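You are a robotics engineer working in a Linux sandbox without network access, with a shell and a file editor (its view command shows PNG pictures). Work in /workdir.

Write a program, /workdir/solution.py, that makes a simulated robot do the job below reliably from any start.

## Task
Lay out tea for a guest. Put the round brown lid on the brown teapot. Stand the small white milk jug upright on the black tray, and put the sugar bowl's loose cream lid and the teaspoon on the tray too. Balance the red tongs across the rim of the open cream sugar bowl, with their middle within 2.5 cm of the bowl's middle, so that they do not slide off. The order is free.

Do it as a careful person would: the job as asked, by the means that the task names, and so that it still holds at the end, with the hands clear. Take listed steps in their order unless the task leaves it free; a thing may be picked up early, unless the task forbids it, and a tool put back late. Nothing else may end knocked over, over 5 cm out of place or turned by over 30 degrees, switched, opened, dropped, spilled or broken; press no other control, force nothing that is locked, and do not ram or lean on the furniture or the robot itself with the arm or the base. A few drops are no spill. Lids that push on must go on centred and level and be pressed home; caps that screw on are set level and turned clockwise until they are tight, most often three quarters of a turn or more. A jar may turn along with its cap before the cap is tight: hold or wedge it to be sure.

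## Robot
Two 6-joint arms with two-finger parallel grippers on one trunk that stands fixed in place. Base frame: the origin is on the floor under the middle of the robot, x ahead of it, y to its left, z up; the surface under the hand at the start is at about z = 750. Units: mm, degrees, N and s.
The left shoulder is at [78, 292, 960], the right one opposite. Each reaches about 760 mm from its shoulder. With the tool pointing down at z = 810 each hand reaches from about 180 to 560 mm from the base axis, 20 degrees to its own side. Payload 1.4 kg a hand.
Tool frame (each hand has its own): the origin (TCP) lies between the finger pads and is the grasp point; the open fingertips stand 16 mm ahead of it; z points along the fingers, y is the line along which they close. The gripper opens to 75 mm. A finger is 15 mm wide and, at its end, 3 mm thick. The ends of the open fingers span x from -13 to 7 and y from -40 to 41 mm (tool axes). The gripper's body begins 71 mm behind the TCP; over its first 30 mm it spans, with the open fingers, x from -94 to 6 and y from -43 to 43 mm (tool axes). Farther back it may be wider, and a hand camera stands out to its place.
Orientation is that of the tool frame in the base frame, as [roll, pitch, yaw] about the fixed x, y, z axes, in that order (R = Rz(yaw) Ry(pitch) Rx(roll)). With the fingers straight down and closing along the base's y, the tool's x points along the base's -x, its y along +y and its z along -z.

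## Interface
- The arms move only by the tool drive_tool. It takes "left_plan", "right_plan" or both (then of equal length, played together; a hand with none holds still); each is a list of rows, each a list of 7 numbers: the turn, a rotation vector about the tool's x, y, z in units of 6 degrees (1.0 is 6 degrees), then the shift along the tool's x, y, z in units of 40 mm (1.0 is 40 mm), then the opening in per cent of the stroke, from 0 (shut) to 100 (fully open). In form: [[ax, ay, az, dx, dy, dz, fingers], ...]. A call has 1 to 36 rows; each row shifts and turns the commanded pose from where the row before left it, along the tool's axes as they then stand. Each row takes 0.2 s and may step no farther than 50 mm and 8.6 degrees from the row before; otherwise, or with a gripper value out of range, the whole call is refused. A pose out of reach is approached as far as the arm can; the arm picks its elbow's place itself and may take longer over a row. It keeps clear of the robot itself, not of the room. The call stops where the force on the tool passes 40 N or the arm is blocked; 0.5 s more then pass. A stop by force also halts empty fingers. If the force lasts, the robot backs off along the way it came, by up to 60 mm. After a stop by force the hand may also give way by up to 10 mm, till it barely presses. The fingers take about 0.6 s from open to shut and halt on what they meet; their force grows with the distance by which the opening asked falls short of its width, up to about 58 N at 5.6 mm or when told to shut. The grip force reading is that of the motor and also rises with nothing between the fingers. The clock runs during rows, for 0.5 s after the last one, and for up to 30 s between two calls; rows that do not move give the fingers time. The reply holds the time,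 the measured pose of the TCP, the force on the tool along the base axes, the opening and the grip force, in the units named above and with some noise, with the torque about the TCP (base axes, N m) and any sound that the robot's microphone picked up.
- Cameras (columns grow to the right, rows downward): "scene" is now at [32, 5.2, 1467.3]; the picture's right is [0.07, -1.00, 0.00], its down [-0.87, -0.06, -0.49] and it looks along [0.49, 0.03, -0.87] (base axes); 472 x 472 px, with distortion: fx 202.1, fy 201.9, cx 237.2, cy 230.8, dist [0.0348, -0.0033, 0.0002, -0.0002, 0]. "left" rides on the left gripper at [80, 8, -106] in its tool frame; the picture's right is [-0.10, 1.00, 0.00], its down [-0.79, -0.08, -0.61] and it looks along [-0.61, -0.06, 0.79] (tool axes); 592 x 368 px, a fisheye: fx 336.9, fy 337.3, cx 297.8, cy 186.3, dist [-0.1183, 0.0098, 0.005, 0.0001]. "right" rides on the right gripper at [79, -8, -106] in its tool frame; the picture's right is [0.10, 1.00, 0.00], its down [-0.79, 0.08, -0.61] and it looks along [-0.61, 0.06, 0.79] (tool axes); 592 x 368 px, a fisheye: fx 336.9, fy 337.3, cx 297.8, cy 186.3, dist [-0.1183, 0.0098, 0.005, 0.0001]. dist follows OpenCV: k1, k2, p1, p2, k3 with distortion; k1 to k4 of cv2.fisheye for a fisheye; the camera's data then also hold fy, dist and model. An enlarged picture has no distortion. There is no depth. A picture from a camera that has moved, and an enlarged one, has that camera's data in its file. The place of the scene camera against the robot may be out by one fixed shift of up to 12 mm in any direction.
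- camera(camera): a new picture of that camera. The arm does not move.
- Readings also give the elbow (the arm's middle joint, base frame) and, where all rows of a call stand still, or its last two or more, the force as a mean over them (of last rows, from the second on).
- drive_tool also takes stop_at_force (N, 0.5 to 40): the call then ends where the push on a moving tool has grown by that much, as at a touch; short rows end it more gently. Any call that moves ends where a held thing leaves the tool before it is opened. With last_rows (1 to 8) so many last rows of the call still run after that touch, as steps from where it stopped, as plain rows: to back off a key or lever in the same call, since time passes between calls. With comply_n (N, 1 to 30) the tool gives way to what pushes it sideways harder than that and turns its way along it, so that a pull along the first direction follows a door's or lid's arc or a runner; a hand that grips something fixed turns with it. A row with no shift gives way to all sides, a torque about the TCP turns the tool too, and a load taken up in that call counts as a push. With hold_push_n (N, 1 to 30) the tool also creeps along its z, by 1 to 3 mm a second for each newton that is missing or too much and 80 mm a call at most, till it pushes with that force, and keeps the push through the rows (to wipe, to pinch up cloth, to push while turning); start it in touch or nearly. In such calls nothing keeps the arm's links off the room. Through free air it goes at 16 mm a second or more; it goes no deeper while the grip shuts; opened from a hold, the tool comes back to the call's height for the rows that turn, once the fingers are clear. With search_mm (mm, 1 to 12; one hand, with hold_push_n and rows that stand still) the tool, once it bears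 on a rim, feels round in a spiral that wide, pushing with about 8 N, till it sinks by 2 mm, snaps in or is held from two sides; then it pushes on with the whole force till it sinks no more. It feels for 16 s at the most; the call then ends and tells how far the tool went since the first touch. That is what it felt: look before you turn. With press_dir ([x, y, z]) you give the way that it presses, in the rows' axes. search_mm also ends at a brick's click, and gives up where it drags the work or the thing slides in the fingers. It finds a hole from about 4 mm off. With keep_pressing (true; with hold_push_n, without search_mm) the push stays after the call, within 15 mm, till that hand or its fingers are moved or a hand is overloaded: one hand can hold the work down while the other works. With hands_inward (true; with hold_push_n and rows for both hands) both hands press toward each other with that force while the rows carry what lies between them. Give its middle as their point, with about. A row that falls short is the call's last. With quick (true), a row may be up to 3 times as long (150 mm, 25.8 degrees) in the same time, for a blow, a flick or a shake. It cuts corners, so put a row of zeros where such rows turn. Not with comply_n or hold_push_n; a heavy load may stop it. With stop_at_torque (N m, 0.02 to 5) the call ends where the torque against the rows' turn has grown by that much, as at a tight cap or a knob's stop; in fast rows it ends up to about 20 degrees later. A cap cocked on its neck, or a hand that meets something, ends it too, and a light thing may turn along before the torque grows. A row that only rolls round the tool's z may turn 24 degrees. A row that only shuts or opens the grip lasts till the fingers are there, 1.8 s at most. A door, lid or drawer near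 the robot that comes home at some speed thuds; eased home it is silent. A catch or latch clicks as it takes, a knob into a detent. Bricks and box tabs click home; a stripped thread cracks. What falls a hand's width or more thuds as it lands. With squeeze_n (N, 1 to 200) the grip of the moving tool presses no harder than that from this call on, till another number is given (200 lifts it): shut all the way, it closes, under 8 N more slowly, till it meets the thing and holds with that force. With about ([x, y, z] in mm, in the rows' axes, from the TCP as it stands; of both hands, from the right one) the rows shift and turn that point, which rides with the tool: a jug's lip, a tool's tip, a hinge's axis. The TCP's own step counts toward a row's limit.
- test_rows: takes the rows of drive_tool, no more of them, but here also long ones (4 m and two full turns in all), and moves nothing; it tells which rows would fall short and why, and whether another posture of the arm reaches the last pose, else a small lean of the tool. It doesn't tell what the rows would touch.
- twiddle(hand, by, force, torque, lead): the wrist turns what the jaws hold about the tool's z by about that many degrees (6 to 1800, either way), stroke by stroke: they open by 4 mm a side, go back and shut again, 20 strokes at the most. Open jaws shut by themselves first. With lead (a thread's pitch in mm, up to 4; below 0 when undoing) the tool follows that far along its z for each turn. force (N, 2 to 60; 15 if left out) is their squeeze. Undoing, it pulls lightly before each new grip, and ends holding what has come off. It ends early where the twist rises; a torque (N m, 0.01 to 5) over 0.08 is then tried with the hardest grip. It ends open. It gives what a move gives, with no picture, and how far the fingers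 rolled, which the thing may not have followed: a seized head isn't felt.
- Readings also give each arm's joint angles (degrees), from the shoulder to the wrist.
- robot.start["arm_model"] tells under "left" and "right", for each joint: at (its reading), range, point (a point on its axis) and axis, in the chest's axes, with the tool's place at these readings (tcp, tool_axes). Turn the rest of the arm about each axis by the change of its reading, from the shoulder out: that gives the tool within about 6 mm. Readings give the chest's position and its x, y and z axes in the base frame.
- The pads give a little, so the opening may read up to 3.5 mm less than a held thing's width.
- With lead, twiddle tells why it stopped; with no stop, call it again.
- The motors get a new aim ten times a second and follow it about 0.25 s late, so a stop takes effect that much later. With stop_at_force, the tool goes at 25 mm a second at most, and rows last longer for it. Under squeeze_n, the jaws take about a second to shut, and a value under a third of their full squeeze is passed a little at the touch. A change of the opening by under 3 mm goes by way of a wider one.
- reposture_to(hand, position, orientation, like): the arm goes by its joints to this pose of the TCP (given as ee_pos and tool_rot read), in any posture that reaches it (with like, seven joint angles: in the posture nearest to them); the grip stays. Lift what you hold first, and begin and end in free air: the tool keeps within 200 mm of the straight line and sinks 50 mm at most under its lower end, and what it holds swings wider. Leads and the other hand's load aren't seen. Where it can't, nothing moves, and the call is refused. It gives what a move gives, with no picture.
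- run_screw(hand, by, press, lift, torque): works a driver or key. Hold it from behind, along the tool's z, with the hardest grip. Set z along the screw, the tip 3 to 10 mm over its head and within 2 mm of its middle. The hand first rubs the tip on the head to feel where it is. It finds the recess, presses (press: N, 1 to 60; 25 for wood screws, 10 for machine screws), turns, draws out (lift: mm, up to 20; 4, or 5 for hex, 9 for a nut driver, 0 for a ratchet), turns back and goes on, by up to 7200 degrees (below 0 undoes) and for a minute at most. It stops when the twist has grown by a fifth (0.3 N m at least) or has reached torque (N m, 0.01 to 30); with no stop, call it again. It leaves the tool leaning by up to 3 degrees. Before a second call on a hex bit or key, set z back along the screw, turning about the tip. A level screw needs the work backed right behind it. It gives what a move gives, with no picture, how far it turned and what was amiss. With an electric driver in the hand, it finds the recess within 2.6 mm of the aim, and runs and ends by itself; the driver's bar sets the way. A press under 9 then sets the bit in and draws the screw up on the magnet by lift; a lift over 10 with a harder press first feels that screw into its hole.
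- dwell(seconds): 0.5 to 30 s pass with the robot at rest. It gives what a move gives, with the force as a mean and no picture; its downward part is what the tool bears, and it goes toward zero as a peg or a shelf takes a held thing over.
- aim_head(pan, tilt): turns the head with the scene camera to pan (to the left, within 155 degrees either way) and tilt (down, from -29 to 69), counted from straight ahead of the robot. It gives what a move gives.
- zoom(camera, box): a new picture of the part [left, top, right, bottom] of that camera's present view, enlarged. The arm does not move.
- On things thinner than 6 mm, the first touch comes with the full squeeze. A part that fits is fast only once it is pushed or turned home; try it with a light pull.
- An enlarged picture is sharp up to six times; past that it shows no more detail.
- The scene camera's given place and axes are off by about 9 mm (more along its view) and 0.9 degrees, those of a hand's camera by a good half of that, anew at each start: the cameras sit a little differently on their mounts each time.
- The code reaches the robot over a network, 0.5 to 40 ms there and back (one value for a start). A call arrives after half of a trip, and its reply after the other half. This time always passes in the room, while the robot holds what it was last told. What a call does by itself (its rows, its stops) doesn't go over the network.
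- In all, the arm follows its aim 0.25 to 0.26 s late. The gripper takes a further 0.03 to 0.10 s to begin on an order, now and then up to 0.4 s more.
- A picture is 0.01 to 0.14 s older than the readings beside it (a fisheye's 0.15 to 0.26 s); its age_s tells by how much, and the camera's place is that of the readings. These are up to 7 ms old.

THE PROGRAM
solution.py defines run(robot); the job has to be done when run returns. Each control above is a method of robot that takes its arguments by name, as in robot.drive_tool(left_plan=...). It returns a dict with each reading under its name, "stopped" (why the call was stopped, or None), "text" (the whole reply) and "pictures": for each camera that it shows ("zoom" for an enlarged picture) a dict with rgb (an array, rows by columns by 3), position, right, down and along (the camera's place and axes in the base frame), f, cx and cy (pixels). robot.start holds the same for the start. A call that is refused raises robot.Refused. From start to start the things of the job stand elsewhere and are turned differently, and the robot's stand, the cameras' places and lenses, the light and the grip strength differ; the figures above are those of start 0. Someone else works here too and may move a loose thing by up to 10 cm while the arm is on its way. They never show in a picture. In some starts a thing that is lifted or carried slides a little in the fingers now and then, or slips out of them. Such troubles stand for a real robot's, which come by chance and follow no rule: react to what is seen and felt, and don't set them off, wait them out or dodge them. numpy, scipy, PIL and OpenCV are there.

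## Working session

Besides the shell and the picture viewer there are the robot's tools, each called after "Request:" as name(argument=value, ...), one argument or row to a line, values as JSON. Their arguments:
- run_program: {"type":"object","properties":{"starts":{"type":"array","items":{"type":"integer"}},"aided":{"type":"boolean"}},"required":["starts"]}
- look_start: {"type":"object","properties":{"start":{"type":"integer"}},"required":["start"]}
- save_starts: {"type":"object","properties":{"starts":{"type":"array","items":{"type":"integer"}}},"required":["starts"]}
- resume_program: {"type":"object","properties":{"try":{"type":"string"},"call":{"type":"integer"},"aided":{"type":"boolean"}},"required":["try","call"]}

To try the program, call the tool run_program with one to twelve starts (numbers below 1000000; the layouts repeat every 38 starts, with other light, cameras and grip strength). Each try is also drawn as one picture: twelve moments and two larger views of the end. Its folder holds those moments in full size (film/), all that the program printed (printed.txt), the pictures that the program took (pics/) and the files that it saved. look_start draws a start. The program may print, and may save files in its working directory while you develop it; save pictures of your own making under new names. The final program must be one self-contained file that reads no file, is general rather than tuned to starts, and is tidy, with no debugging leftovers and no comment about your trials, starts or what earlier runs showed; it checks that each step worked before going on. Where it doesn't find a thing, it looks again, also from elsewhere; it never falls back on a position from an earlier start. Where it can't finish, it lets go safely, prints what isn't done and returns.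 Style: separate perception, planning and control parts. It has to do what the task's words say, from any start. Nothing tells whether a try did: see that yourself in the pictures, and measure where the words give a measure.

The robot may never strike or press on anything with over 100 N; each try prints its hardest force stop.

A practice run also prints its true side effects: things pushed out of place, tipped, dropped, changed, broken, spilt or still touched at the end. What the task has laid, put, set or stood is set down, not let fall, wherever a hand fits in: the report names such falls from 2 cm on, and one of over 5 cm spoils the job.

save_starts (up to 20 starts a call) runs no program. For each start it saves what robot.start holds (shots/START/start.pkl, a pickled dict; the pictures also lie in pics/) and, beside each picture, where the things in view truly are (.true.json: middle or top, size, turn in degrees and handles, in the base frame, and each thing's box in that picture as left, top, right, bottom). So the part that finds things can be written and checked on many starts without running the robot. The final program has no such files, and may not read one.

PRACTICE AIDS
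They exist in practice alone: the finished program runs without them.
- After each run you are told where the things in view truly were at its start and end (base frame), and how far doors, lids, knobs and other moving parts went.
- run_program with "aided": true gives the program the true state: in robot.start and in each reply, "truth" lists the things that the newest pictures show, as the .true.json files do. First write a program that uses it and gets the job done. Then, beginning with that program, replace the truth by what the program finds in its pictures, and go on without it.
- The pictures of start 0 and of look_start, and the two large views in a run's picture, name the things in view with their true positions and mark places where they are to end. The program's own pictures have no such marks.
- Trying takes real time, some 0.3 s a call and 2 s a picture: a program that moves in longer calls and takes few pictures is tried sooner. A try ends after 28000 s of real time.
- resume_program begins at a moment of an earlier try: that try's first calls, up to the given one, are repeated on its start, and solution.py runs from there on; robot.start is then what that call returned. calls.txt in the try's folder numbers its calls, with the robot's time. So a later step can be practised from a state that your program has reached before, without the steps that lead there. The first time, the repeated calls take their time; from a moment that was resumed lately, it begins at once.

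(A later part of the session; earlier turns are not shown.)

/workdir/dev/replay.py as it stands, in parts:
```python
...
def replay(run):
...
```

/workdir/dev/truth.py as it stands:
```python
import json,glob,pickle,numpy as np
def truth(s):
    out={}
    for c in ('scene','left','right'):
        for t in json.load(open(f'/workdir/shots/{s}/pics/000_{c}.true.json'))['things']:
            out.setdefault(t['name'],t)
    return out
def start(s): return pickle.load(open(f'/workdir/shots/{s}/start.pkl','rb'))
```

Request:
run_program(
  starts=[180,181,182,183,184,185,186,187,188,189,190,191],
)

```text
start 180: the program ran to its end; ended at 437 s after 441 calls; force stops 0; side effects: none; picture: runs/038_start180/film.png
truly, at the start (base frame, mm): teapot lid middle [601.0, 252.0, 770.0], turned 20.0 degrees; teapot middle [573.0, 442.0, 797.0], turned 94.0 degrees; milk jug middle [607.0, -27.0, 800.0], turned -90.0 degrees; tea tray top [410.0, -220.0, 755.0], turned -90.0 degrees; sugar bowl lid middle [669.0, 91.0, 768.0], turned -88.0 degrees; teaspoon middle [322.0, 89.0, 757.0], turned 93.0 degrees; tongs middle [452.0, 424.0, 765.0], turned -90.0 degrees; sugar bowl middle [416.0, 168.0, 782.0], turned 56.0 degrees; leather tray middle [410.0, -220.0, 761.0], turned -90.0 degrees; top desk drawer middle [459.0, 130.0, 613.0], slid to 0.0 (shut 0.0, open 360.0)
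truly, at the end (base frame, mm): teapot lid middle [574.0, 446.0, 854.0], turned 40.0 degrees; teapot middle [573.0, 442.0, 797.0], turned 94.0 degrees; milk jug middle [418.0, -297.0, 805.0], turned -172.0 degrees; tea tray top [411.0, -222.0, 755.0], turned -90.0 degrees; sugar bowl lid middle [376.0, -146.0, 773.0], turned -125.0 degrees; teaspoon middle [428.0, -217.0, 762.0], turned 33.0 degrees; tongs middle [412.0, 163.0, 824.0], turned 160.0 degrees; sugar bowl middle [416.0, 168.0, 782.0], turned 56.0 degrees; leather tray middle [411.0, -222.0, 761.0], turned -90.0 degrees; tea bag middle [547.0, -460.0, 760.0]
truly, parts that move: top desk drawer slides from 0 (shut) to 360 (open) mm: 0 at the start, 0 to 0 on the way, 0 at the end; kettle lid turns from 0 (shut) to 80 (open) degrees: 0 at the start, 0 to 0 on the way, 0 at the end; kettle switch turns from 0 (shut) to 14 (open) degrees: 0 at the start, 0 to 0 on the way, 0 at the end; kettle lid button slides from 0 (shut) to 3 (open) mm: -0 at the start, -0 to -0 on the way, -0 at the end; desk light switch rocker turns from -7 (shut) to 7 (open) degrees: 7 at the start, 7 to 7 on the way, 7 at the end; earbud case lid turns from 0 (shut) to 100 (open) degrees: -0 at the start, -0 to -0 on the way, -0 at the end; middle desk drawer slides from 0 (shut) to 360 (open) mm: 0 at the start, 0 to 0 on the way, 0 at the end
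Moving the milk jug: the tray is not where it was.
Tea is laid out.

start 181: the program ran to its end; ended at 350 s after 359 calls; force stops 0; side effects: none; picture: runs/038_start181/film.png
truly, at the start (base frame, mm): teapot lid middle [540.0, 210.0, 770.0], turned -110.0 degrees; teapot middle [533.0, 416.0, 797.0], turned 5.0 degrees; milk jug middle [577.0, -11.0, 800.0], turned -2.0 degrees; tea tray top [360.0, -270.0, 755.0], turned -90.0 degrees; sugar bowl lid middle [535.0, 94.0, 768.0], turned -163.0 degrees; teaspoon middle [346.0, 40.0, 757.0], turned 154.0 degrees; tongs middle [369.0, 482.0, 765.0], turned -90.0 degrees; sugar bowl middle [282.0, 253.0, 782.0], turned 90.0 degrees; leather tray middle [360.0, -270.0, 761.0], turned -90.0 degrees; top desk drawer middle [409.0, 80.0, 613.0], slid to 0.0 (shut 0.0, open 360.0)
truly, at the end (base frame, mm): teapot lid middle [536.0, 417.0, 854.0], turned -86.0 degrees; teapot middle [533.0, 416.0, 797.0], turned 5.0 degrees; milk jug middle [399.0, -337.0, 805.0], turned -39.0 degrees; tea tray top [360.0, -270.0, 755.0], turned -90.0 degrees; sugar bowl lid middle [320.0, -187.0, 773.0], turned 135.0 degrees; teaspoon middle [364.0, -267.0, 762.0], turned -174.0 degrees; tongs middle [275.0, 251.0, 824.0], turned 139.0 degrees; sugar bowl middle [282.0, 253.0, 782.0], turned 90.0 degrees; leather tray middle [360.0, -270.0, 761.0], turned -90.0 degrees; tea bag middle [497.0, -510.0, 760.0]; tea bag middle [560.0, -508.0, 760.0]; bamboo dish middle [560.0, -508.0, 757.0], turned -89.0 degrees; mobile phone middle [563.0, 579.0, 755.0], turned -84.0 degrees
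truly, parts that move: top desk drawer slides from 0 (shut) to 360 (open) mm: 0 at the start, 0 to 0 on the way, 0 at the end; kettle lid turns from 0 (shut) to 80 (open) degrees: 0 at the start, 0 to 0 on the way, 0 at the end; kettle switch turns from 0 (shut) to 14 (open) degrees: 0 at the start, 0 to 0 on the way, 0 at the end; desk light switch rocker turns from -7 (shut) to 7 (open) degrees: 7 at the start, 7 to 7 on the way, 7 at the end; kettle lid button slides from 0 (shut) to 3 (open) mm: -0 at the start, -0 to -0 on the way, -0 at the end; earbud case lid turns from 0 (shut) to 100 (open) degrees: -0 at the start, -0 to -0 on the way, -0 at the end; middle desk drawer slides from 0 (shut) to 360 (open) mm: 0 at the start, 0 to 0 on the way, 0 at the end
Tea is laid out.

start 182: the program ran to its end; ended at 446 s after 447 calls; force stops 0; side effects: none; picture: runs/038_start182/film.png
truly, at the start (base frame, mm): teapot lid middle [519.0, 156.0, 770.0], turned -78.0 degrees; teapot middle [484.0, 363.0, 797.0], turned 29.0 degrees; milk jug middle [508.0, -110.0, 800.0], turned 0.0 degrees; tea tray top [360.0, -320.0, 755.0], turned -90.0 degrees; sugar bowl lid middle [515.0, 2.0, 768.0], turned 75.0 degrees; teaspoon middle [281.0, -55.0, 757.0], turned -75.0 degrees; tongs middle [327.0, 368.0, 765.0], turned -90.0 degrees; sugar bowl middle [316.0, 150.0, 782.0], turned 84.0 degrees; leather tray middle [360.0, -320.0, 761.0], turned -90.0 degrees; top desk drawer middle [409.0, 30.0, 613.0], slid to 0.0 (shut 0.0, open 360.0); stoneware cup middle [719.0, 225.0, 785.0], turned 44.0 degrees; stoneware cup middle [719.0, 137.0, 785.0], turned 111.0 degrees
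truly, at the end (base frame, mm): teapot lid middle [487.0, 366.0, 854.0], turned -39.0 degrees; teapot middle [484.0, 363.0, 797.0], turned 29.0 degrees; milk jug middle [379.0, -402.0, 805.0], turned -22.0 degrees; tea tray top [360.0, -320.0, 755.0], turned -90.0 degrees; sugar bowl lid middle [331.0, -238.0, 773.0], turned 42.0 degrees; teaspoon middle [366.0, -339.0, 762.0], turned 173.0 degrees; tongs middle [317.0, 154.0, 824.0], turned -31.0 degrees; sugar bowl middle [316.0, 150.0, 782.0], turned 84.0 degrees; leather tray middle [360.0, -320.0, 761.0], turned -90.0 degrees; tea bag middle [497.0, -560.0, 760.0]; mobile phone middle [563.0, 529.0, 755.0], turned -84.0 degrees; tea bag middle [560.0, -558.0, 760.0]; bamboo dish middle [560.0, -558.0, 757.0], turned -89.0 degrees
truly, parts that move: top desk drawer slides from 0 (shut) to 360 (open) mm: 0 at the start, 0 to 0 on the way, 0 at the end; kettle lid turns from 0 (shut) to 80 (open) degrees: 0 at the start, 0 to 0 on the way, 0 at the end; kettle switch turns from 0 (shut) to 14 (open) degrees: 0 at the start, 0 to 0 on the way, 0 at the end; desk light switch rocker turns from -7 (shut) to 7 (open) degrees: 7 at the start, 7 to 7 on the way, 7 at the end; kettle lid button slides from 0 (shut) to 3 (open) mm: -0 at the start, -0 to -0 on the way, -0 at the end; earbud case lid turns from 0 (shut) to 100 (open) degrees: -0 at the start, -0 to -0 on the way, -0 at the end; middle desk drawer slides from 0 (shut) to 360 (open) mm: 0 at the start, 0 to 0 on the way, 0 at the end
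Moving the tongs: the hand camera does not find the tongs.
Moving the tongs: they have slid in the fingers.
Tea is laid out.

start 183: the program ran to its end; ended at 383 s after 392 calls; force stops 0; side effects: none; picture: runs/038_start183/film.png
truly, at the start (base frame, mm): teapot lid middle [497.0, 289.0, 770.0], turned -99.0 degrees; teapot middle [636.0, 264.0, 797.0], turned -94.0 degrees; milk jug middle [493.0, -50.0, 800.0], turned 174.0 degrees; tea tray top [410.0, -270.0, 755.0], turned -90.0 degrees; sugar bowl lid middle [629.0, -73.0, 768.0], turned -32.0 degrees; teaspoon middle [471.0, 78.0, 757.0], turned 80.0 degrees; tongs middle [366.0, 420.0, 765.0], turned -90.0 degrees; sugar bowl middle [297.0, 210.0, 782.0], turned 3.0 degrees; leather tray middle [410.0, -270.0, 761.0], turned -90.0 degrees; top desk drawer middle [459.0, 80.0, 613.0], slid to 0.0 (shut 0.0, open 360.0); mobile phone middle [613.0, 579.0, 755.0], turned -84.0 degrees
truly, at the end (base frame, mm): teapot lid middle [637.0, 261.0, 854.0], turned -91.0 degrees; teapot middle [636.0, 264.0, 797.0], turned -94.0 degrees; milk jug middle [411.0, -344.0, 805.0], turned 157.0 degrees; tea tray top [410.0, -270.0, 755.0], turned -90.0 degrees; sugar bowl lid middle [449.0, -173.0, 773.0], turned -13.0 degrees; teaspoon middle [397.0, -211.0, 762.0], turned 125.0 degrees; tongs middle [291.0, 208.0, 824.0], turned 149.0 degrees; sugar bowl middle [297.0, 210.0, 782.0], turned 3.0 degrees; leather tray middle [410.0, -270.0, 761.0], turned -90.0 degrees; tea bag middle [547.0, -510.0, 760.0]
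truly, parts that move: top desk drawer slides from 0 (shut) to 360 (open) mm: 0 at the start, 0 to 0 on the way, 0 at the end; kettle lid turns from 0 (shut) to 80 (open) degrees: 0 at the start, 0 to 0 on the way, 0 at the end; kettle switch turns from 0 (shut) to 14 (open) degrees: 0 at the start, 0 to 0 on the way, 0 at the end; kettle lid button slides from 0 (shut) to 3 (open) mm: -0 at the start, -0 to -0 on the way, -0 at the end; desk light switch rocker turns from -7 (shut) to 7 (open) degrees: 7 at the start, 7 to 7 on the way, 7 at the end; middle desk drawer slides from 0 (shut) to 360 (open) mm: 0 at the start, 0 to 0 on the way, 0 at the end; earbud case lid turns from 0 (shut) to 100 (open) degrees: -0 at the start, -0 to -0 on the way, -0 at the end
Moving the teapot lid: the fingers do not hold the teapot lid.
Tea is laid out.

start 184: the program ran to its end; ended at 359 s after 356 calls; force stops 0; side effects: none; picture: runs/038_start184/film.png
truly, at the start (base frame, mm): teapot lid middle [452.0, 129.0, 770.0], turned -5.0 degrees; teapot middle [577.0, 350.0, 797.0], turned 0.0 degrees; milk jug middle [510.0, -93.0, 800.0], turned -178.0 degrees; tea tray top [297.0, -272.0, 755.0], turned 84.0 degrees; sugar bowl lid middle [495.0, 16.0, 768.0], turned -165.0 degrees; teaspoon middle [383.0, -8.0, 757.0], turned 57.0 degrees; tongs middle [349.0, 417.0, 765.0], turned -90.0 degrees; sugar bowl middle [264.0, 243.0, 782.0], turned -80.0 degrees; leather tray middle [297.0, -272.0, 761.0], turned 84.0 degrees; top desk drawer middle [409.0, 80.0, 613.0], slid to 0.0 (shut 0.0, open 360.0)
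truly, at the end (base frame, mm): teapot lid middle [578.0, 352.0, 854.0], turned 24.0 degrees; teapot middle [577.0, 350.0, 797.0], turned 0.0 degrees; milk jug middle [333.0, -391.0, 805.0], turned -165.0 degrees; tea tray top [297.0, -272.0, 755.0], turned 84.0 degrees; sugar bowl lid middle [287.0, -199.0, 773.0], turned 173.0 degrees; teaspoon middle [321.0, -303.0, 762.0], turned 43.0 degrees; tongs middle [258.0, 245.0, 824.0], turned 113.0 degrees; sugar bowl middle [264.0, 243.0, 782.0], turned -80.0 degrees; leather tray middle [297.0, -272.0, 761.0], turned 84.0 degrees; tea bag middle [497.0, -510.0, 760.0]; tea bag middle [560.0, -508.0, 760.0]; bamboo dish middle [560.0, -508.0, 757.0], turned -89.0 degrees; mobile phone middle [563.0, 579.0, 755.0], turned -84.0 degrees
truly, parts that move: top desk drawer slides from 0 (shut) to 360 (open) mm: 0 at the start, 0 to 0 on the way, 0 at the end; kettle lid turns from 0 (shut) to 80 (open) degrees: 0 at the start, 0 to 0 on the way, 0 at the end; kettle switch turns from 0 (shut) to 14 (open) degrees: 0 at the start, 0 to 0 on the way, 0 at the end; desk light switch rocker turns from -7 (shut) to 7 (open) degrees: 7 at the start, 7 to 7 on the way, 7 at the end; kettle lid button slides from 0 (shut) to 3 (open) mm: -0 at the start, -0 to -0 on the way, -0 at the end; middle desk drawer slides from 0 (shut) to 360 (open) mm: 0 at the start, 0 to 0 on the way, 0 at the end; earbud case lid turns from 0 (shut) to 100 (open) degrees: -0 at the start, -0 to -0 on the way, -0 at the end
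Tea is laid out.

start 185: the program ran to its end; ended at 584 s after 611 calls; force stops 0; side effects: none; picture: runs/038_start185/film.png
truly, at the start (base frame, mm): teapot lid middle [643.0, 282.0, 770.0], turned -13.0 degrees; teapot middle [710.0, 479.0, 797.0], turned -10.0 degrees; milk jug middle [608.0, -10.0, 800.0], turned 0.0 degrees; tea tray top [415.0, -266.0, 755.0], turned 93.0 degrees; sugar bowl lid middle [706.0, 108.0, 768.0], turned 139.0 degrees; teaspoon middle [447.0, -51.0, 757.0], turned 17.0 degrees; tongs middle [553.0, 276.0, 765.0], turned -90.0 degrees; sugar bowl middle [473.0, 135.0, 782.0], turned 99.0 degrees; leather tray middle [415.0, -266.0, 761.0], turned 93.0 degrees; top desk drawer middle [509.0, 130.0, 613.0], slid to 0.0 (shut 0.0, open 360.0)
truly, at the end (base frame, mm): teapot lid middle [715.0, 480.0, 854.0], turned 20.0 degrees; teapot middle [710.0, 479.0, 797.0], turned -9.0 degrees; milk jug middle [453.0, -352.0, 805.0], turned -17.0 degrees; tea tray top [415.0, -266.0, 755.0], turned 93.0 degrees; sugar bowl lid middle [375.0, -172.0, 773.0], turned 99.0 degrees; teaspoon middle [414.0, -242.0, 762.0], turned 8.0 degrees; tongs middle [477.0, 135.0, 824.0], turned -22.0 degrees; sugar bowl middle [473.0, 134.0, 782.0], turned 99.0 degrees; leather tray middle [415.0, -266.0, 761.0], turned 93.0 degrees; tea bag middle [597.0, -460.0, 760.0]
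truly, parts that move: top desk drawer slides from 0 (shut) to 360 (open) mm: 0 at the start, 0 to 0 on the way, 0 at the end; kettle lid turns from 0 (shut) to 80 (open) degrees: 0 at the start, 0 to 0 on the way, 0 at the end; kettle switch turns from 0 (shut) to 14 (open) degrees: 0 at the start, 0 to 0 on the way, 0 at the end; kettle lid button slides from 0 (shut) to 3 (open) mm: -0 at the start, -0 to -0 on the way, -0 at the end; middle desk drawer slides from 0 (shut) to 360 (open) mm: 0 at the start, 0 to 0 on the way, 0 at the end; earbud case lid turns from 0 (shut) to 100 (open) degrees: -0 at the start, -0 to -0 on the way, -0 at the end
Moving the milk jug: the hand camera does not find the milk jug.
The teapot lid did not stay in place.
The teapot lid did not stay in place.
Tea is laid out.

start 186: the program ran to its end; ended at 358 s after 360 calls; force stops 0; side effects: none; picture: runs/038_start186/film.png
truly, at the start (base frame, mm): teapot lid middle [566.0, 141.0, 770.0], turned -125.0 degrees; teapot middle [632.0, 341.0, 797.0], turned -83.0 degrees; milk jug middle [576.0, -42.0, 800.0], turned 22.0 degrees; tea tray top [400.0, -335.0, 755.0], turned 85.0 degrees; sugar bowl lid middle [687.0, 109.0, 768.0], turned 120.0 degrees; teaspoon middle [385.0, -77.0, 757.0], turned 41.0 degrees; tongs middle [345.0, 250.0, 765.0], turned -90.0 degrees; sugar bowl middle [386.0, 61.0, 782.0], turned 155.0 degrees; leather tray middle [400.0, -335.0, 761.0], turned 85.0 degrees; top desk drawer middle [509.0, 30.0, 613.0], slid to 0.0 (shut 0.0, open 360.0)
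truly, at the end (base frame, mm): teapot lid middle [632.0, 339.0, 854.0], turned -104.0 degrees; teapot middle [632.0, 341.0, 797.0], turned -83.0 degrees; milk jug middle [384.0, -420.0, 805.0], turned -24.0 degrees; tea tray top [400.0, -335.0, 755.0], turned 85.0 degrees; sugar bowl lid middle [376.0, -255.0, 773.0], turned 99.0 degrees; teaspoon middle [401.0, -356.0, 762.0], turned -10.0 degrees; tongs middle [391.0, 64.0, 824.0], turned -36.0 degrees; sugar bowl middle [386.0, 61.0, 782.0], turned 155.0 degrees; leather tray middle [400.0, -335.0, 761.0], turned 85.0 degrees
truly, parts that move: top desk drawer slides from 0 (shut) to 360 (open) mm: 0 at the start, 0 to 0 on the way, 0 at the end; kettle lid turns from 0 (shut) to 80 (open) degrees: 0 at the start, 0 to 0 on the way, 0 at the end; kettle switch turns from 0 (shut) to 14 (open) degrees: 0 at the start, 0 to 0 on the way, 0 at the end; desk light switch rocker turns from -7 (shut) to 7 (open) degrees: 7 at the start, 7 to 7 on the way, 7 at the end; kettle lid button slides from 0 (shut) to 3 (open) mm: -0 at the start, -0 to -0 on the way, -0 at the end; earbud case lid turns from 0 (shut) to 100 (open) degrees: -0 at the start, -0 to -0 on the way, -0 at the end; middle desk drawer slides from 0 (shut) to 360 (open) mm: 0 at the start, 0 to 0 on the way, 0 at the end
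Tea is laid out.

start 187: the program ran to its end; ended at 388 s after 382 calls; force stops 0; side effects: none; picture: runs/038_start187/film.png
truly, at the start (base frame, mm): teapot lid middle [488.0, 180.0, 770.0], turned 164.0 degrees; teapot middle [517.0, 401.0, 797.0], turned -82.0 degrees; milk jug middle [532.0, -9.0, 800.0], turned -109.0 degrees; tea tray top [336.0, -271.0, 755.0], turned -90.0 degrees; sugar bowl lid middle [602.0, 127.0, 768.0], turned 148.0 degrees; teaspoon middle [363.0, 15.0, 757.0], turned -133.0 degrees; tongs middle [293.0, 427.0, 765.0], turned -90.0 degrees; sugar bowl middle [248.0, 263.0, 782.0], turned -79.0 degrees; leather tray middle [336.0, -271.0, 761.0], turned -90.0 degrees; top desk drawer middle [409.0, 80.0, 613.0], slid to 0.0 (shut 0.0, open 360.0)
truly, at the end (base frame, mm): teapot lid middle [515.0, 399.0, 854.0], turned -168.0 degrees; teapot middle [517.0, 401.0, 797.0], turned -82.0 degrees; milk jug middle [339.0, -358.0, 805.0], turned -172.0 degrees; tea tray top [337.0, -272.0, 755.0], turned -90.0 degrees; sugar bowl lid middle [306.0, -190.0, 773.0], turned 102.0 degrees; teaspoon middle [340.0, -271.0, 762.0], turned -152.0 degrees; tongs middle [242.0, 267.0, 824.0], turned 109.0 degrees; sugar bowl middle [248.0, 263.0, 782.0], turned -79.0 degrees; leather tray middle [337.0, -272.0, 761.0], turned -90.0 degrees; tea bag middle [497.0, -510.0, 760.0]; tea bag middle [560.0, -508.0, 760.0]; bamboo dish middle [560.0, -508.0, 757.0], turned -89.0 degrees; mobile phone middle [563.0, 579.0, 755.0], turned -84.0 degrees
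truly, parts that move: top desk drawer slides from 0 (shut) to 360 (open) mm: 0 at the start, 0 to 0 on the way, 0 at the end; kettle lid turns from 0 (shut) to 80 (open) degrees: 0 at the start, 0 to 0 on the way, 0 at the end; kettle lid button slides from 0 (shut) to 3 (open) mm: -0 at the start, -0 to -0 on the way, -0 at the end; kettle switch turns from 0 (shut) to 14 (open) degrees: 0 at the start, 0 to 0 on the way, 0 at the end; desk light switch rocker turns from -7 (shut) to 7 (open) degrees: 7 at the start, 7 to 7 on the way, 7 at the end; earbud case lid turns from 0 (shut) to 100 (open) degrees: -0 at the start, -0 to -0 on the way, -0 at the end; middle desk drawer slides from 0 (shut) to 360 (open) mm: 0 at the start, 0 to 0 on the way, 0 at the end
Moving the teaspoon: the hand camera does not find the teaspoon.
Tea is laid out.

start 188: the program ran to its end; ended at 463 s after 489 calls; force stops 0; side effects: none; picture: runs/038_start188/film.png
truly, at the start (base frame, mm): teapot lid middle [548.0, 226.0, 770.0], turned -8.0 degrees; teapot middle [596.0, 405.0, 797.0], turned -94.0 degrees; milk jug middle [600.0, 53.0, 800.0], turned -132.0 degrees; tea tray top [476.0, -190.0, 755.0], turned 90.0 degrees; sugar bowl lid middle [689.0, 197.0, 768.0], turned 155.0 degrees; teaspoon middle [324.0, 56.0, 757.0], turned -75.0 degrees; tongs middle [403.0, 445.0, 765.0], turned -90.0 degrees; sugar bowl middle [409.0, 242.0, 782.0], turned -130.0 degrees; leather tray middle [476.0, -190.0, 761.0], turned 90.0 degrees
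truly, at the end (base frame, mm): teapot lid middle [598.0, 401.0, 854.0], turned 55.0 degrees; teapot middle [596.0, 405.0, 797.0], turned -94.0 degrees; milk jug middle [487.0, -262.0, 805.0], turned -168.0 degrees; tea tray top [476.0, -190.0, 755.0], turned 90.0 degrees; sugar bowl lid middle [445.0, -106.0, 773.0], turned 139.0 degrees; teaspoon middle [478.0, -201.0, 762.0], turned -177.0 degrees; tongs middle [402.0, 237.0, 824.0], turned 170.0 degrees; sugar bowl middle [409.0, 242.0, 782.0], turned -130.0 degrees; tea bag middle [597.0, -460.0, 760.0]
truly, parts that move: top desk drawer slides from 0 (shut) to 360 (open) mm: 0 at the start, 0 to 0 on the way, 0 at the end; kettle lid turns from 0 (shut) to 80 (open) degrees: 0 at the start, 0 to 0 on the way, 0 at the end; kettle switch turns from 0 (shut) to 14 (open) degrees: 0 at the start, 0 to 0 on the way, 0 at the end; kettle lid button slides from 0 (shut) to 3 (open) mm: -0 at the start, -0 to -0 on the way, -0 at the end; earbud case lid turns from 0 (shut) to 100 (open) degrees: -0 at the start, -0 to -0 on the way, -0 at the end; middle desk drawer slides from 0 (shut) to 360 (open) mm: 0 at the start, 0 to 0 on the way, 0 at the end; desk light switch rocker turns from -7 (shut) to 7 (open) degrees: 7 at the start, 7 to 7 on the way, 7 at the end
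Moving the teaspoon: the hand camera does not find the teaspoon.
Tea is laid out.

start 189: the program ran to its end; ended at 410 s after 424 calls; force stops 0; side effects: none; picture: runs/038_start189/film.png
truly, at the start (base frame, mm): teapot lid middle [538.0, 165.0, 770.0], turned 165.0 degrees; teapot middle [590.0, 364.0, 797.0], turned -61.0 degrees; milk jug middle [558.0, -60.0, 800.0], turned 0.0 degrees; tea tray top [353.0, -233.0, 755.0], turned -84.0 degrees; sugar bowl lid middle [524.0, 50.0, 768.0], turned 59.0 degrees; teaspoon middle [369.0, -9.0, 757.0], turned -170.0 degrees; tongs middle [448.0, 353.0, 765.0], turned -90.0 degrees; sugar bowl middle [354.0, 96.0, 782.0], turned 67.0 degrees; leather tray middle [353.0, -233.0, 761.0], turned -84.0 degrees; top desk drawer middle [459.0, 80.0, 613.0], slid to 0.0 (shut 0.0, open 360.0)
truly, at the end (base frame, mm): teapot lid middle [593.0, 361.0, 854.0], turned -172.0 degrees; teapot middle [590.0, 364.0, 797.0], turned -61.0 degrees; milk jug middle [379.0, -311.0, 805.0], turned -7.0 degrees; tea tray top [353.0, -233.0, 755.0], turned -84.0 degrees; sugar bowl lid middle [328.0, -157.0, 773.0], turned 22.0 degrees; teaspoon middle [354.0, -252.0, 762.0], turned -173.0 degrees; tongs middle [347.0, 94.0, 824.0], turned 146.0 degrees; sugar bowl middle [354.0, 96.0, 782.0], turned 67.0 degrees; leather tray middle [353.0, -233.0, 761.0], turned -84.0 degrees; tea bag middle [547.0, -510.0, 760.0]
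truly, parts that move: top desk drawer slides from 0 (shut) to 360 (open) mm: 0 at the start, 0 to 0 on the way, 0 at the end; kettle lid turns from 0 (shut) to 80 (open) degrees: 0 at the start, 0 to 0 on the way, 0 at the end; kettle switch turns from 0 (shut) to 14 (open) degrees: 0 at the start, 0 to 0 on the way, 0 at the end; desk light switch rocker turns from -7 (shut) to 7 (open) degrees: 7 at the start, 7 to 7 on the way, 7 at the end; kettle lid button slides from 0 (shut) to 3 (open) mm: -0 at the start, -0 to -0 on the way, -0 at the end; earbud case lid turns from 0 (shut) to 100 (open) degrees: -0 at the start, -0 to -0 on the way, -0 at the end; middle desk drawer slides from 0 (shut) to 360 (open) mm: 0 at the start, 0 to 0 on the way, 0 at the end
Moving the sugar bowl lid: the hand camera does not find the sugar bowl lid.
Moving the milk jug: the fingers do not hold the milk jug.
Tea is laid out.

start 190: the program ran to its end; ended at 358 s after 359 calls; force stops 0; side effects: none; picture: runs/038_start190/film.png
truly, at the start (base frame, mm): teapot lid middle [564.0, 174.0, 770.0], turned 173.0 degrees; teapot middle [627.0, 350.0, 797.0], turned 0.0 degrees; milk jug middle [515.0, 45.0, 800.0], turned 75.0 degrees; tea tray top [372.0, -278.0, 755.0], turned -1.0 degrees; sugar bowl lid middle [650.0, 69.0, 768.0], turned -95.0 degrees; teaspoon middle [332.0, -50.0, 757.0], turned 14.0 degrees; tongs middle [341.0, 410.0, 765.0], turned -90.0 degrees; sugar bowl middle [426.0, 232.0, 782.0], turned 124.0 degrees; leather tray middle [372.0, -278.0, 761.0], turned -1.0 degrees; top desk drawer middle [459.0, 80.0, 613.0], slid to 0.0 (shut 0.0, open 360.0)
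truly, at the end (base frame, mm): teapot lid middle [631.0, 351.0, 854.0], turned 142.0 degrees; teapot middle [627.0, 350.0, 797.0], turned 0.0 degrees; milk jug middle [484.0, -309.0, 805.0], turned 68.0 degrees; tea tray top [372.0, -278.0, 755.0], turned -1.0 degrees; sugar bowl lid middle [337.0, -244.0, 773.0], turned -117.0 degrees; teaspoon middle [419.0, -288.0, 762.0], turned 23.0 degrees; tongs middle [422.0, 227.0, 824.0], turned 170.0 degrees; sugar bowl middle [426.0, 232.0, 782.0], turned 125.0 degrees; leather tray middle [372.0, -278.0, 761.0], turned -1.0 degrees; tea bag middle [547.0, -510.0, 760.0]
truly, parts that move: top desk drawer slides from 0 (shut) to 360 (open) mm: 0 at the start, 0 to 0 on the way, 0 at the end; kettle lid turns from 0 (shut) to 80 (open) degrees: 0 at the start, 0 to 0 on the way, 0 at the end; kettle switch turns from 0 (shut) to 14 (open) degrees: 0 at the start, 0 to 0 on the way, 0 at the end; desk light switch rocker turns from -7 (shut) to 7 (open) degrees: 7 at the start, 7 to 7 on the way, 7 at the end; kettle lid button slides from 0 (shut) to 3 (open) mm: -0 at the start, -0 to -0 on the way, -0 at the end; earbud case lid turns from 0 (shut) to 100 (open) degrees: -0 at the start, -0 to -0 on the way, -0 at the end; middle desk drawer slides from 0 (shut) to 360 (open) mm: 0 at the start, 0 to 0 on the way, 0 at the end
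Tea is laid out.

start 191: the program ran to its end; ended at 355 s after 361 calls; force stops 0; side effects: none; picture: runs/038_start191/film.png
truly, at the start (base frame, mm): teapot lid middle [594.0, 215.0, 770.0], turned 63.0 degrees; teapot middle [636.0, 390.0, 797.0], turned -94.0 degrees; milk jug middle [571.0, -52.0, 800.0], turned 175.0 degrees; tea tray top [410.0, -270.0, 755.0], turned -90.0 degrees; sugar bowl lid middle [530.0, 67.0, 768.0], turned -153.0 degrees; teaspoon middle [325.0, -16.0, 757.0], turned -54.0 degrees; tongs middle [451.0, 282.0, 765.0], turned -90.0 degrees; sugar bowl middle [295.0, 130.0, 782.0], turned 0.0 degrees; leather tray middle [410.0, -270.0, 761.0], turned -90.0 degrees; mobile phone middle [613.0, 579.0, 755.0], turned -84.0 degrees
truly, at the end (base frame, mm): teapot lid middle [636.0, 389.0, 854.0], turned 83.0 degrees; teapot middle [636.0, 390.0, 797.0], turned -94.0 degrees; milk jug middle [431.0, -353.0, 805.0], turned -176.0 degrees; tea tray top [411.0, -272.0, 755.0], turned -90.0 degrees; sugar bowl lid middle [376.0, -196.0, 773.0], turned 176.0 degrees; teaspoon middle [428.0, -273.0, 762.0], turned -154.0 degrees; tongs middle [298.0, 133.0, 824.0], turned -46.0 degrees; sugar bowl middle [295.0, 130.0, 782.0], turned 0.0 degrees; leather tray middle [411.0, -272.0, 761.0], turned -90.0 degrees; tea bag middle [547.0, -510.0, 760.0]
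truly, parts that move: kettle lid turns from 0 (shut) to 80 (open) degrees: 0 at the start, 0 to 0 on the way, 0 at the end; top desk drawer slides from 0 (shut) to 360 (open) mm: 0 at the start, 0 to 0 on the way, 0 at the end; kettle lid button slides from 0 (shut) to 3 (open) mm: -0 at the start, -0 to -0 on the way, -0 at the end; kettle switch turns from 0 (shut) to 14 (open) degrees: 0 at the start, 0 to 0 on the way, 0 at the end; desk light switch rocker turns from -7 (shut) to 7 (open) degrees: 7 at the start, 7 to 7 on the way, 7 at the end; earbud case lid turns from 0 (shut) to 100 (open) degrees: -0 at the start, -0 to -0 on the way, -0 at the end; middle desk drawer slides from 0 (shut) to 360 (open) mm: 0 at the start, 0 to 0 on the way, 0 at the end
Tea is laid out.
```

View /workdir/runs/038_start185/film.png

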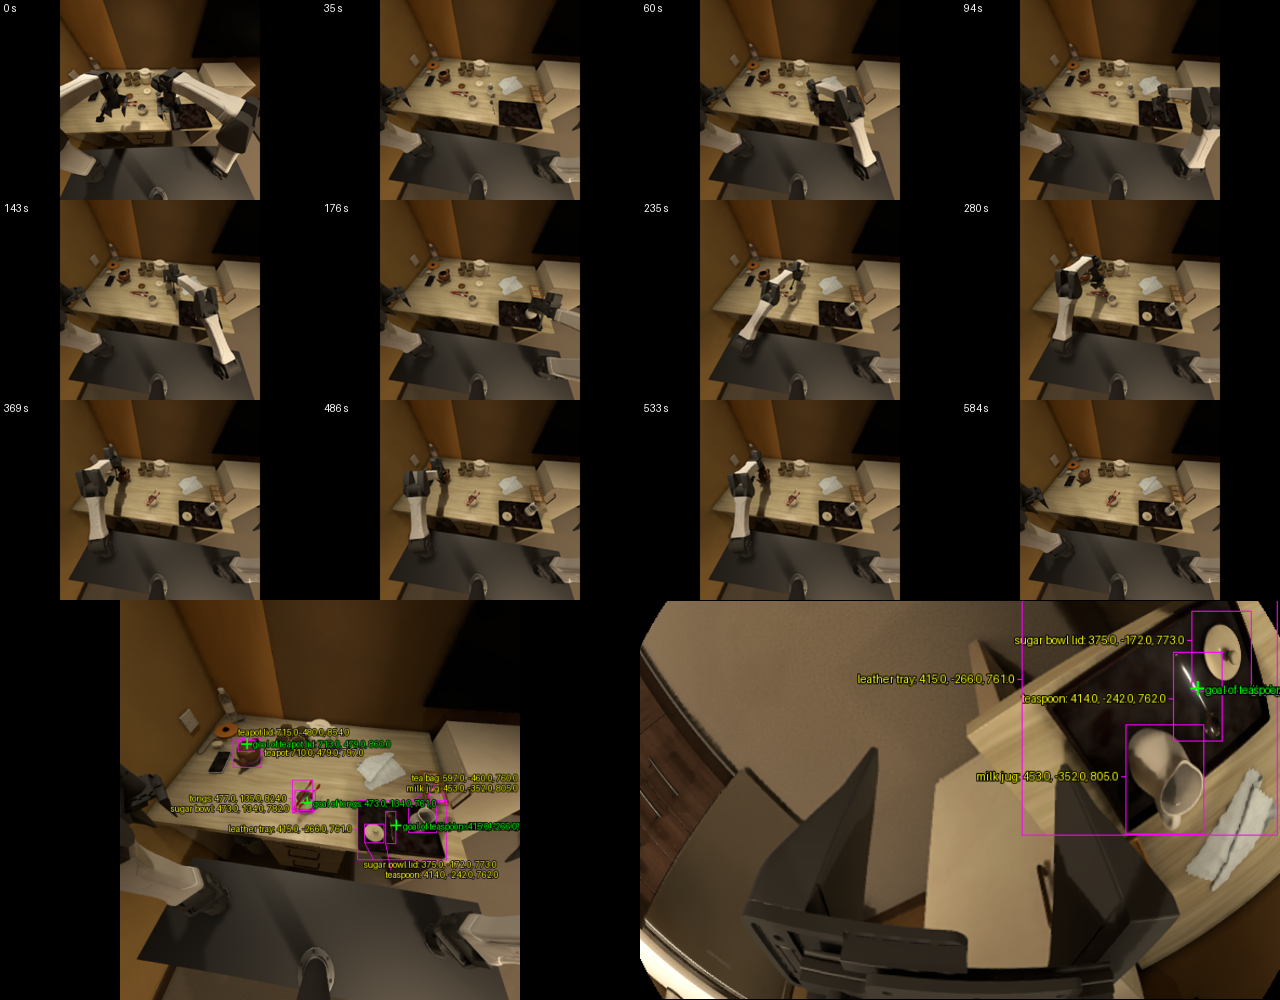

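View /workdir/runs/038_start182/film.png

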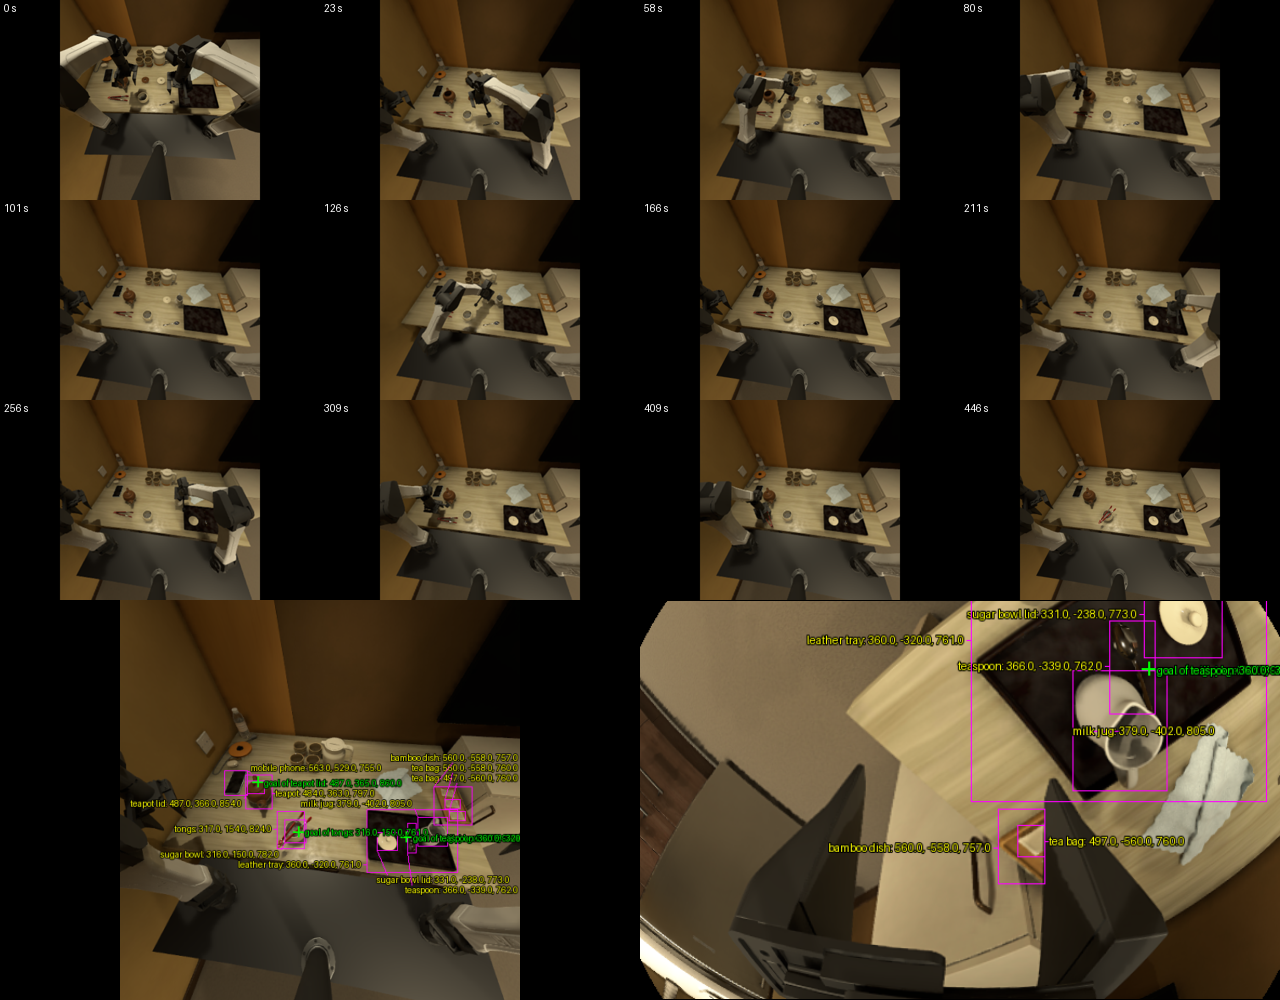

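```bash
cd /workdir; grep -n -E "MOVE|SETBACK|DROP|TRUE tongs|locate tongs|  tongs|gap|held \[|touch" runs/037_start6/dbg.txt | cut -c1-170 | tail -70; cat dev/t65.py; cat dev/replay.py
```

```text
466:480        TRUE tongs [445. 186. 770.  90.] -71.0 
468:481        TRUE tongs [446. 187. 775.  90.] -70.0 
474:486        TRUE tongs [453. 190. 775.  90.] -64.0 
475:486 488.0 gap 27.8
477:489        TRUE tongs [451. 190. 776.  90.] -64.0 
479:490        TRUE tongs [452. 190. 784.  90.] -64.0 
481:491        TRUE tongs [455. 189. 794.  91.] -64.0 
483:492        TRUE tongs [451. 190. 796.  90.] -64.0 
485:493        TRUE tongs [453. 190. 798.  90.] -64.0 
486:494        TRUE tongs [453. 190. 801.  90.] -64.0 
487:496 494.3   held [0. 0. 0.] 0.0
489:497        TRUE tongs [290. 143. 868.  90.] -39.0 
490:499 501.4   held [ 0. -2.  2.] 0.06
493:500        TRUE tongs [288. 142. 865.  91.] -38.0 
495:501        TRUE tongs [288. 141. 862.  91.] -38.0 
497:502        TRUE tongs [287. 142. 859.  91.] -38.0 
499:503        TRUE tongs [287. 140. 856.  91.] -38.0 
501:504        TRUE tongs [288. 139. 853.  91.] -38.0 
503:505        TRUE tongs [286. 141. 848.  91.] -39.0 
505:506        TRUE tongs [287. 141. 846.  91.] -39.0 
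507:507        TRUE tongs [288. 140. 842.  91.] -39.0 
509:508        TRUE tongs [287. 140. 840.  91.] -39.0 
511:509        TRUE tongs [287. 141. 838.  91.] -39.0 
514:511        TRUE tongs [288. 140. 835.  90.] -39.0 
516:512        TRUE tongs [289. 140. 833.  90.] -39.0 
518:513        TRUE tongs [289. 140. 831.  90.] -39.0 
520:514        TRUE tongs [289. 140. 829.  90.] -39.0 
522:515        TRUE tongs [288. 141. 826.  90.] -39.0 
523:515 513.6   touch -20.79
524:516        TRUE tongs [292. 139. 831.  89.] -39.0 
526:517        TRUE tongs [285. 141. 840.  91.] -38.0 
529:519        TRUE tongs [280. 145. 840.  91.] -39.0 
532:520        TRUE tongs [278. 146. 839.  91.] -39.0 
535:521        TRUE tongs [296. 136. 841.  89.] -37.0 
538:522        TRUE tongs [299. 133. 840.  90.] -37.0 
539:533 524.6   tongs 0.51
542:533 524.6 MOVE tongs left 0.39 True 5.0 [299.63 134.29 832.96] [321.19 107.6  811.58]
544:537 535.7   locate tongs 0.41 [-14.   -13.33   0.  ] -5.0
549:543 539.7   locate tongs 0.27 [ 4.44 -1.33  0.  ] -0.43
550:543 539.7 SETBACK the hand camera does not find the tongs
556:559 547.4   tongs 0.51
559:559 547.4 MOVE tongs left 0.88 True 15.0 [298.61 135.05 832.66] [321.44 107.33 811.58]
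561:563 558.7   locate tongs 0.49 [ 3.11 16.89  0.  ] 1.07
567:570 563.3   locate tongs 0.48 [-4.44  2.89  0.  ] 1.71
575:577        TRUE tongs [310. 148. 840.  89.] -37.0 
576:577 569.8 gap 17.2
578:580        TRUE tongs [308. 150. 840.  90.] -37.0 
580:581        TRUE tongs [305. 152. 845.  90.] -37.0 
582:582        TRUE tongs [308. 150. 852.  90.] -37.0 
584:583        TRUE tongs [311. 149. 860.  90.] -37.0 
586:584        TRUE tongs [310. 149. 863.  90.] -37.0 
587:585        TRUE tongs [309. 150. 865.  90.] -37.0 
588:587 576.2   held [0. 0. 0.] 0.01
590:588        TRUE tongs [329. 110. 876.  90.] -36.0 
591:590 583.3   held [0. 0. 0.] 0.01
594:591        TRUE tongs [331. 107. 873.  90.] -35.0 
596:592        TRUE tongs [331. 106. 869.  90.] -35.0 
598:593        TRUE tongs [335. 103. 868.  90.] -35.0 
600:594        TRUE tongs [333. 105. 863.  90.] -35.0 
602:595        TRUE tongs [333. 105. 859.  90.] -35.0 
604:596        TRUE tongs [333. 105. 855.  90.] -36.0 
606:597        TRUE tongs [332. 106. 851.  90.] -36.0 
608:598        TRUE tongs [333. 105. 848.  90.] -36.0 
610:599        TRUE tongs [333. 105. 844.  90.] -36.0 
612:600        TRUE tongs [334. 105. 840.  90.] -36.0 
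615:602 592.6   touch -2.75
620:619 602.1   tongs 0.53
623:619 602.1 MOVE teapot lid left 11.72 True 40.0 [605.06 364.97 790.66] [524.7  424.12 834.  ]
640:636 625.3 gap 18.8
734:708 680.2   tongs 0.53
from lib import *
ims=[]
for spec in sys.argv[1:]:
    run,idx,x,y=spec.split(':'); idx=int(idx)
    P=[o for o in pickle.load(open(f'/workdir/runs/{run}/views.pkl','rb')) if o['kind']=='plan' and o['i']>idx]
    for o in views(run,'plan'):
        if o['i']!=P[0]['i']: continue
        v=o['view']; c=v.project(vec(float(x),float(y),775)).astype(int); im=u8((v.rgb/255)**.7*255)
        im=np.pad(im,((150,150),(150,150),(0,0)))[c[1]:c[1]+300,c[0]:c[0]+300].copy(); cv2.putText(im,run[9:]+' '+str(o['i']),(5,20),0,.6,(0,255,255)); ims.append(im)
save('a',ims,4)
"""replay a run's own solution.py on its log; collects hand views and plan views -> /tmp/rp_RUN.pkl"""
import sys,os,pickle,types,numpy as np
def replay(run):
    f=f'/tmp/rp_{run}.pkl'
    if os.path.exists(f'/workdir/runs/{run}/views.pkl'): f=f'/workdir/runs/{run}/views.pkl'
    if os.path.exists(f): return pickle.load(open(f,'rb'))
    L=pickle.load(open(f'/workdir/runs/{run}/log.pkl','rb')); src=open(f'/workdir/runs/{run}/solution.py').read()
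    src=src[:src.index('import pickle, time, traceback')]
    m=types.ModuleType('sol'); sys.modules['sol']=m; m.dbg=lambda *a:None; exec(compile(src,'sol','exec'),m.__dict__)
    class Fake:
        i=0; start=L[0][1]; Refused=type('Refused',(Exception,),{})
        def __getattr__(s,n):
            def call(**kw):
                s.i+=1; assert L[s.i][0]==n,(s.i,n,L[s.i][0]); return L[s.i][1]
            return call
    F=Fake(); out=[]; pp=lambda p:(p.p,p.R)
    if hasattr(m,'Worker'):
        look=m.Worker.look
        def look2(w,hand):
            v=look(w,hand); out.append(dict(i=F.i,kind='hand',hand=hand,pose=pp(v.pose),tool=pp(w.where(hand)),mount=pp(w.models[hand].mount),gap=w.arms.gap(hand),things={n:pp(p) for n,p in w.things.items()},truth=L[F.i][1].get('truth'))); return v
        m.Worker.look=look2
        plan=m.Worker.plan_picture
        def plan2(w):
            i=F.i+1; v=plan(w); out.append(dict(i=i,kind='plan',head=w.head.copy(),things={n:pp(p) for n,p in w.things.items()},truth=L[i][1].get('truth'))); return v
        m.Worker.plan_picture=plan2
    else:
        J=[]; init=m.Job.__init__
        def init2(j,r): init(j,r); J.append(j)
        m.Job.__init__=init2; look=m.Cameras.look; desk=m.Cameras.desk
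        def look2(c,arm):
            v=look(c,arm); out.append(dict(i=F.i,kind='hand',hand=arm.hand,pose=pp(v.pose),tool=pp(arm.where()),mount=pp(arm.model.mount),gap=c.motors.gap(arm.hand),things={n:pp(p) for n,p in J[0].things.items()},truth=L[F.i][1].get('truth'),load=arm.load,held=arm.held and pp(arm.held))); return v
        def desk2(c):
            i=F.i+1; v=desk(c); out.append(dict(i=i,kind='plan',head=c.head.copy(),things={n:pp(p) for n,p in J[0].things.items()},truth=L[i][1].get('truth'))); return v
        m.Cameras.look=look2; m.Cameras.desk=desk2
    try: m.run(F)
    except Exception as e: print('replay ended',repr(e))
    pickle.dump(out,open(f,'wb')); return out
```

```bash
cd /workdir; grep -n -E "MOVE tongs|SETBACK|DROP|TRUE tongs|locate tongs|  tongs|gap|held \[|touch" runs/037_start6/dbg.txt | cut -c1-150 | head -48; cd dev; python3 - <<'E'
from lib import *
for o in replay('037_start6'):
    if 380<o['i']<720: print(o['i'],o['kind'],end='; ')
E
```

```text
4:40 34.3   tongs 0.89
25:59 60.0 gap 18.9
49:75 75.8 SETBACK the teapot is not where it was
53:76 76.9 DROP teapot lid [606.69 372.37 852.67] ['recover', 'rise', 'approach', 'nudge']
58:91 85.0   tongs 0.9
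78:110 110.2 gap 18.8
123:136 135.6   touch 6.22
130:154 148.7   tongs 0.9
153:176 176.1 gap 5.4
162:180 178.9 DROP teaspoon [452.13  73.39 769.14] ['take', 'rise', 'approach', 'nudge']
164:181 181.1 SETBACK the fingers do not hold the teaspoon
168:195 189.9   tongs 0.9
192:218 219.2 gap 5.0
235:243 241.5   touch -1.82
241:260 251.8   tongs 0.9
259:277 273.7 gap 60.6
266:280 275.8 DROP milk jug [537.59 -72.34 759.76] ['take', 'rise', 'approach', 'nudge']
268:281 277.1 SETBACK the fingers do not hold the milk jug
273:296 285.1   tongs 0.9
290:312 307.1 gap 60.1
340:340 333.5   touch 0.26
346:357 343.6   tongs 0.9
349:357 343.6 MOVE tongs left 3.08 True -5.0 [464.37 291.57 773.96] [310.19 117.22 809.  ]
355:365 360.8   locate tongs 0.59 [-2.44  1.33  0.  ] 0.71
358:369 363.3   locate tongs 0.63 [-0.22  1.56  0.  ] 0.14
365:375        TRUE tongs [460. 301. 765.   0.] -97.0 
366:375 369.4 gap 12.8
369:379        TRUE tongs [452. 303. 768.   2.] -97.0 
371:380        TRUE tongs [456. 302. 774.   2.] -97.0 
373:381        TRUE tongs [460. 301. 781.   1.] -97.0 
375:382        TRUE tongs [459. 302. 786.   1.] -97.0 
376:383        TRUE tongs [459. 302. 791.   1.] -97.0 
377:385 375.9   held [0. 0. 0.] 0.0
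379:386        TRUE tongs [319. 119. 847.  23.] -43.0 
380:388 382.9   held [-14.   5.   1.] 0.04
381:388 382.9 SETBACK they have slid in the fingers
383:389        TRUE tongs [317. 121. 850.  22.] -43.0 
385:390        TRUE tongs [319. 118. 857.  23.] -43.0 
387:392        TRUE tongs [468. 287. 792.  12.] -77.0 
388:394 392.1   held [ 3. -5. -5.] 0.02
390:395        TRUE tongs [456. 293. 778.   9.] -87.0 
391:397 399.1   held [-1.  7.  2.] 0.05
393:398        TRUE tongs [462. 298. 775.   7.] -87.0 
395:398 400.4 DROP tongs [461.18 306.35 768.83] ['recover', 'put', 'creep', 'nudge']
396:399        TRUE tongs [476. 296. 765.   0.] -79.0 
402:415 411.7   tongs 0.9
405:415 411.7 MOVE tongs left 3.41 True -10.0 [471.2  284.4  773.85] [310.18 117.21 809.  ]
411:423 428.1   locate tongs 0.59 [-2.67  0.67  0.  ] 0.36
385 hand; 388 hand; 394 hand; 397 hand; 407 plan; 423 hand; 428 hand; 435 hand; 443 hand; 452 plan; 468 hand; 475 hand; 488 hand; 496 hand; 499 hand; 525 plan; 537 hand; 543 hand; 551 plan; 563 hand; 570 hand; 579 hand; 587 hand; 590 hand; 611 plan; 626 hand; 631 hand; 645 hand; 648 hand; 653 hand; 666 hand; 670 hand; 693 hand; 700 plan; 
```

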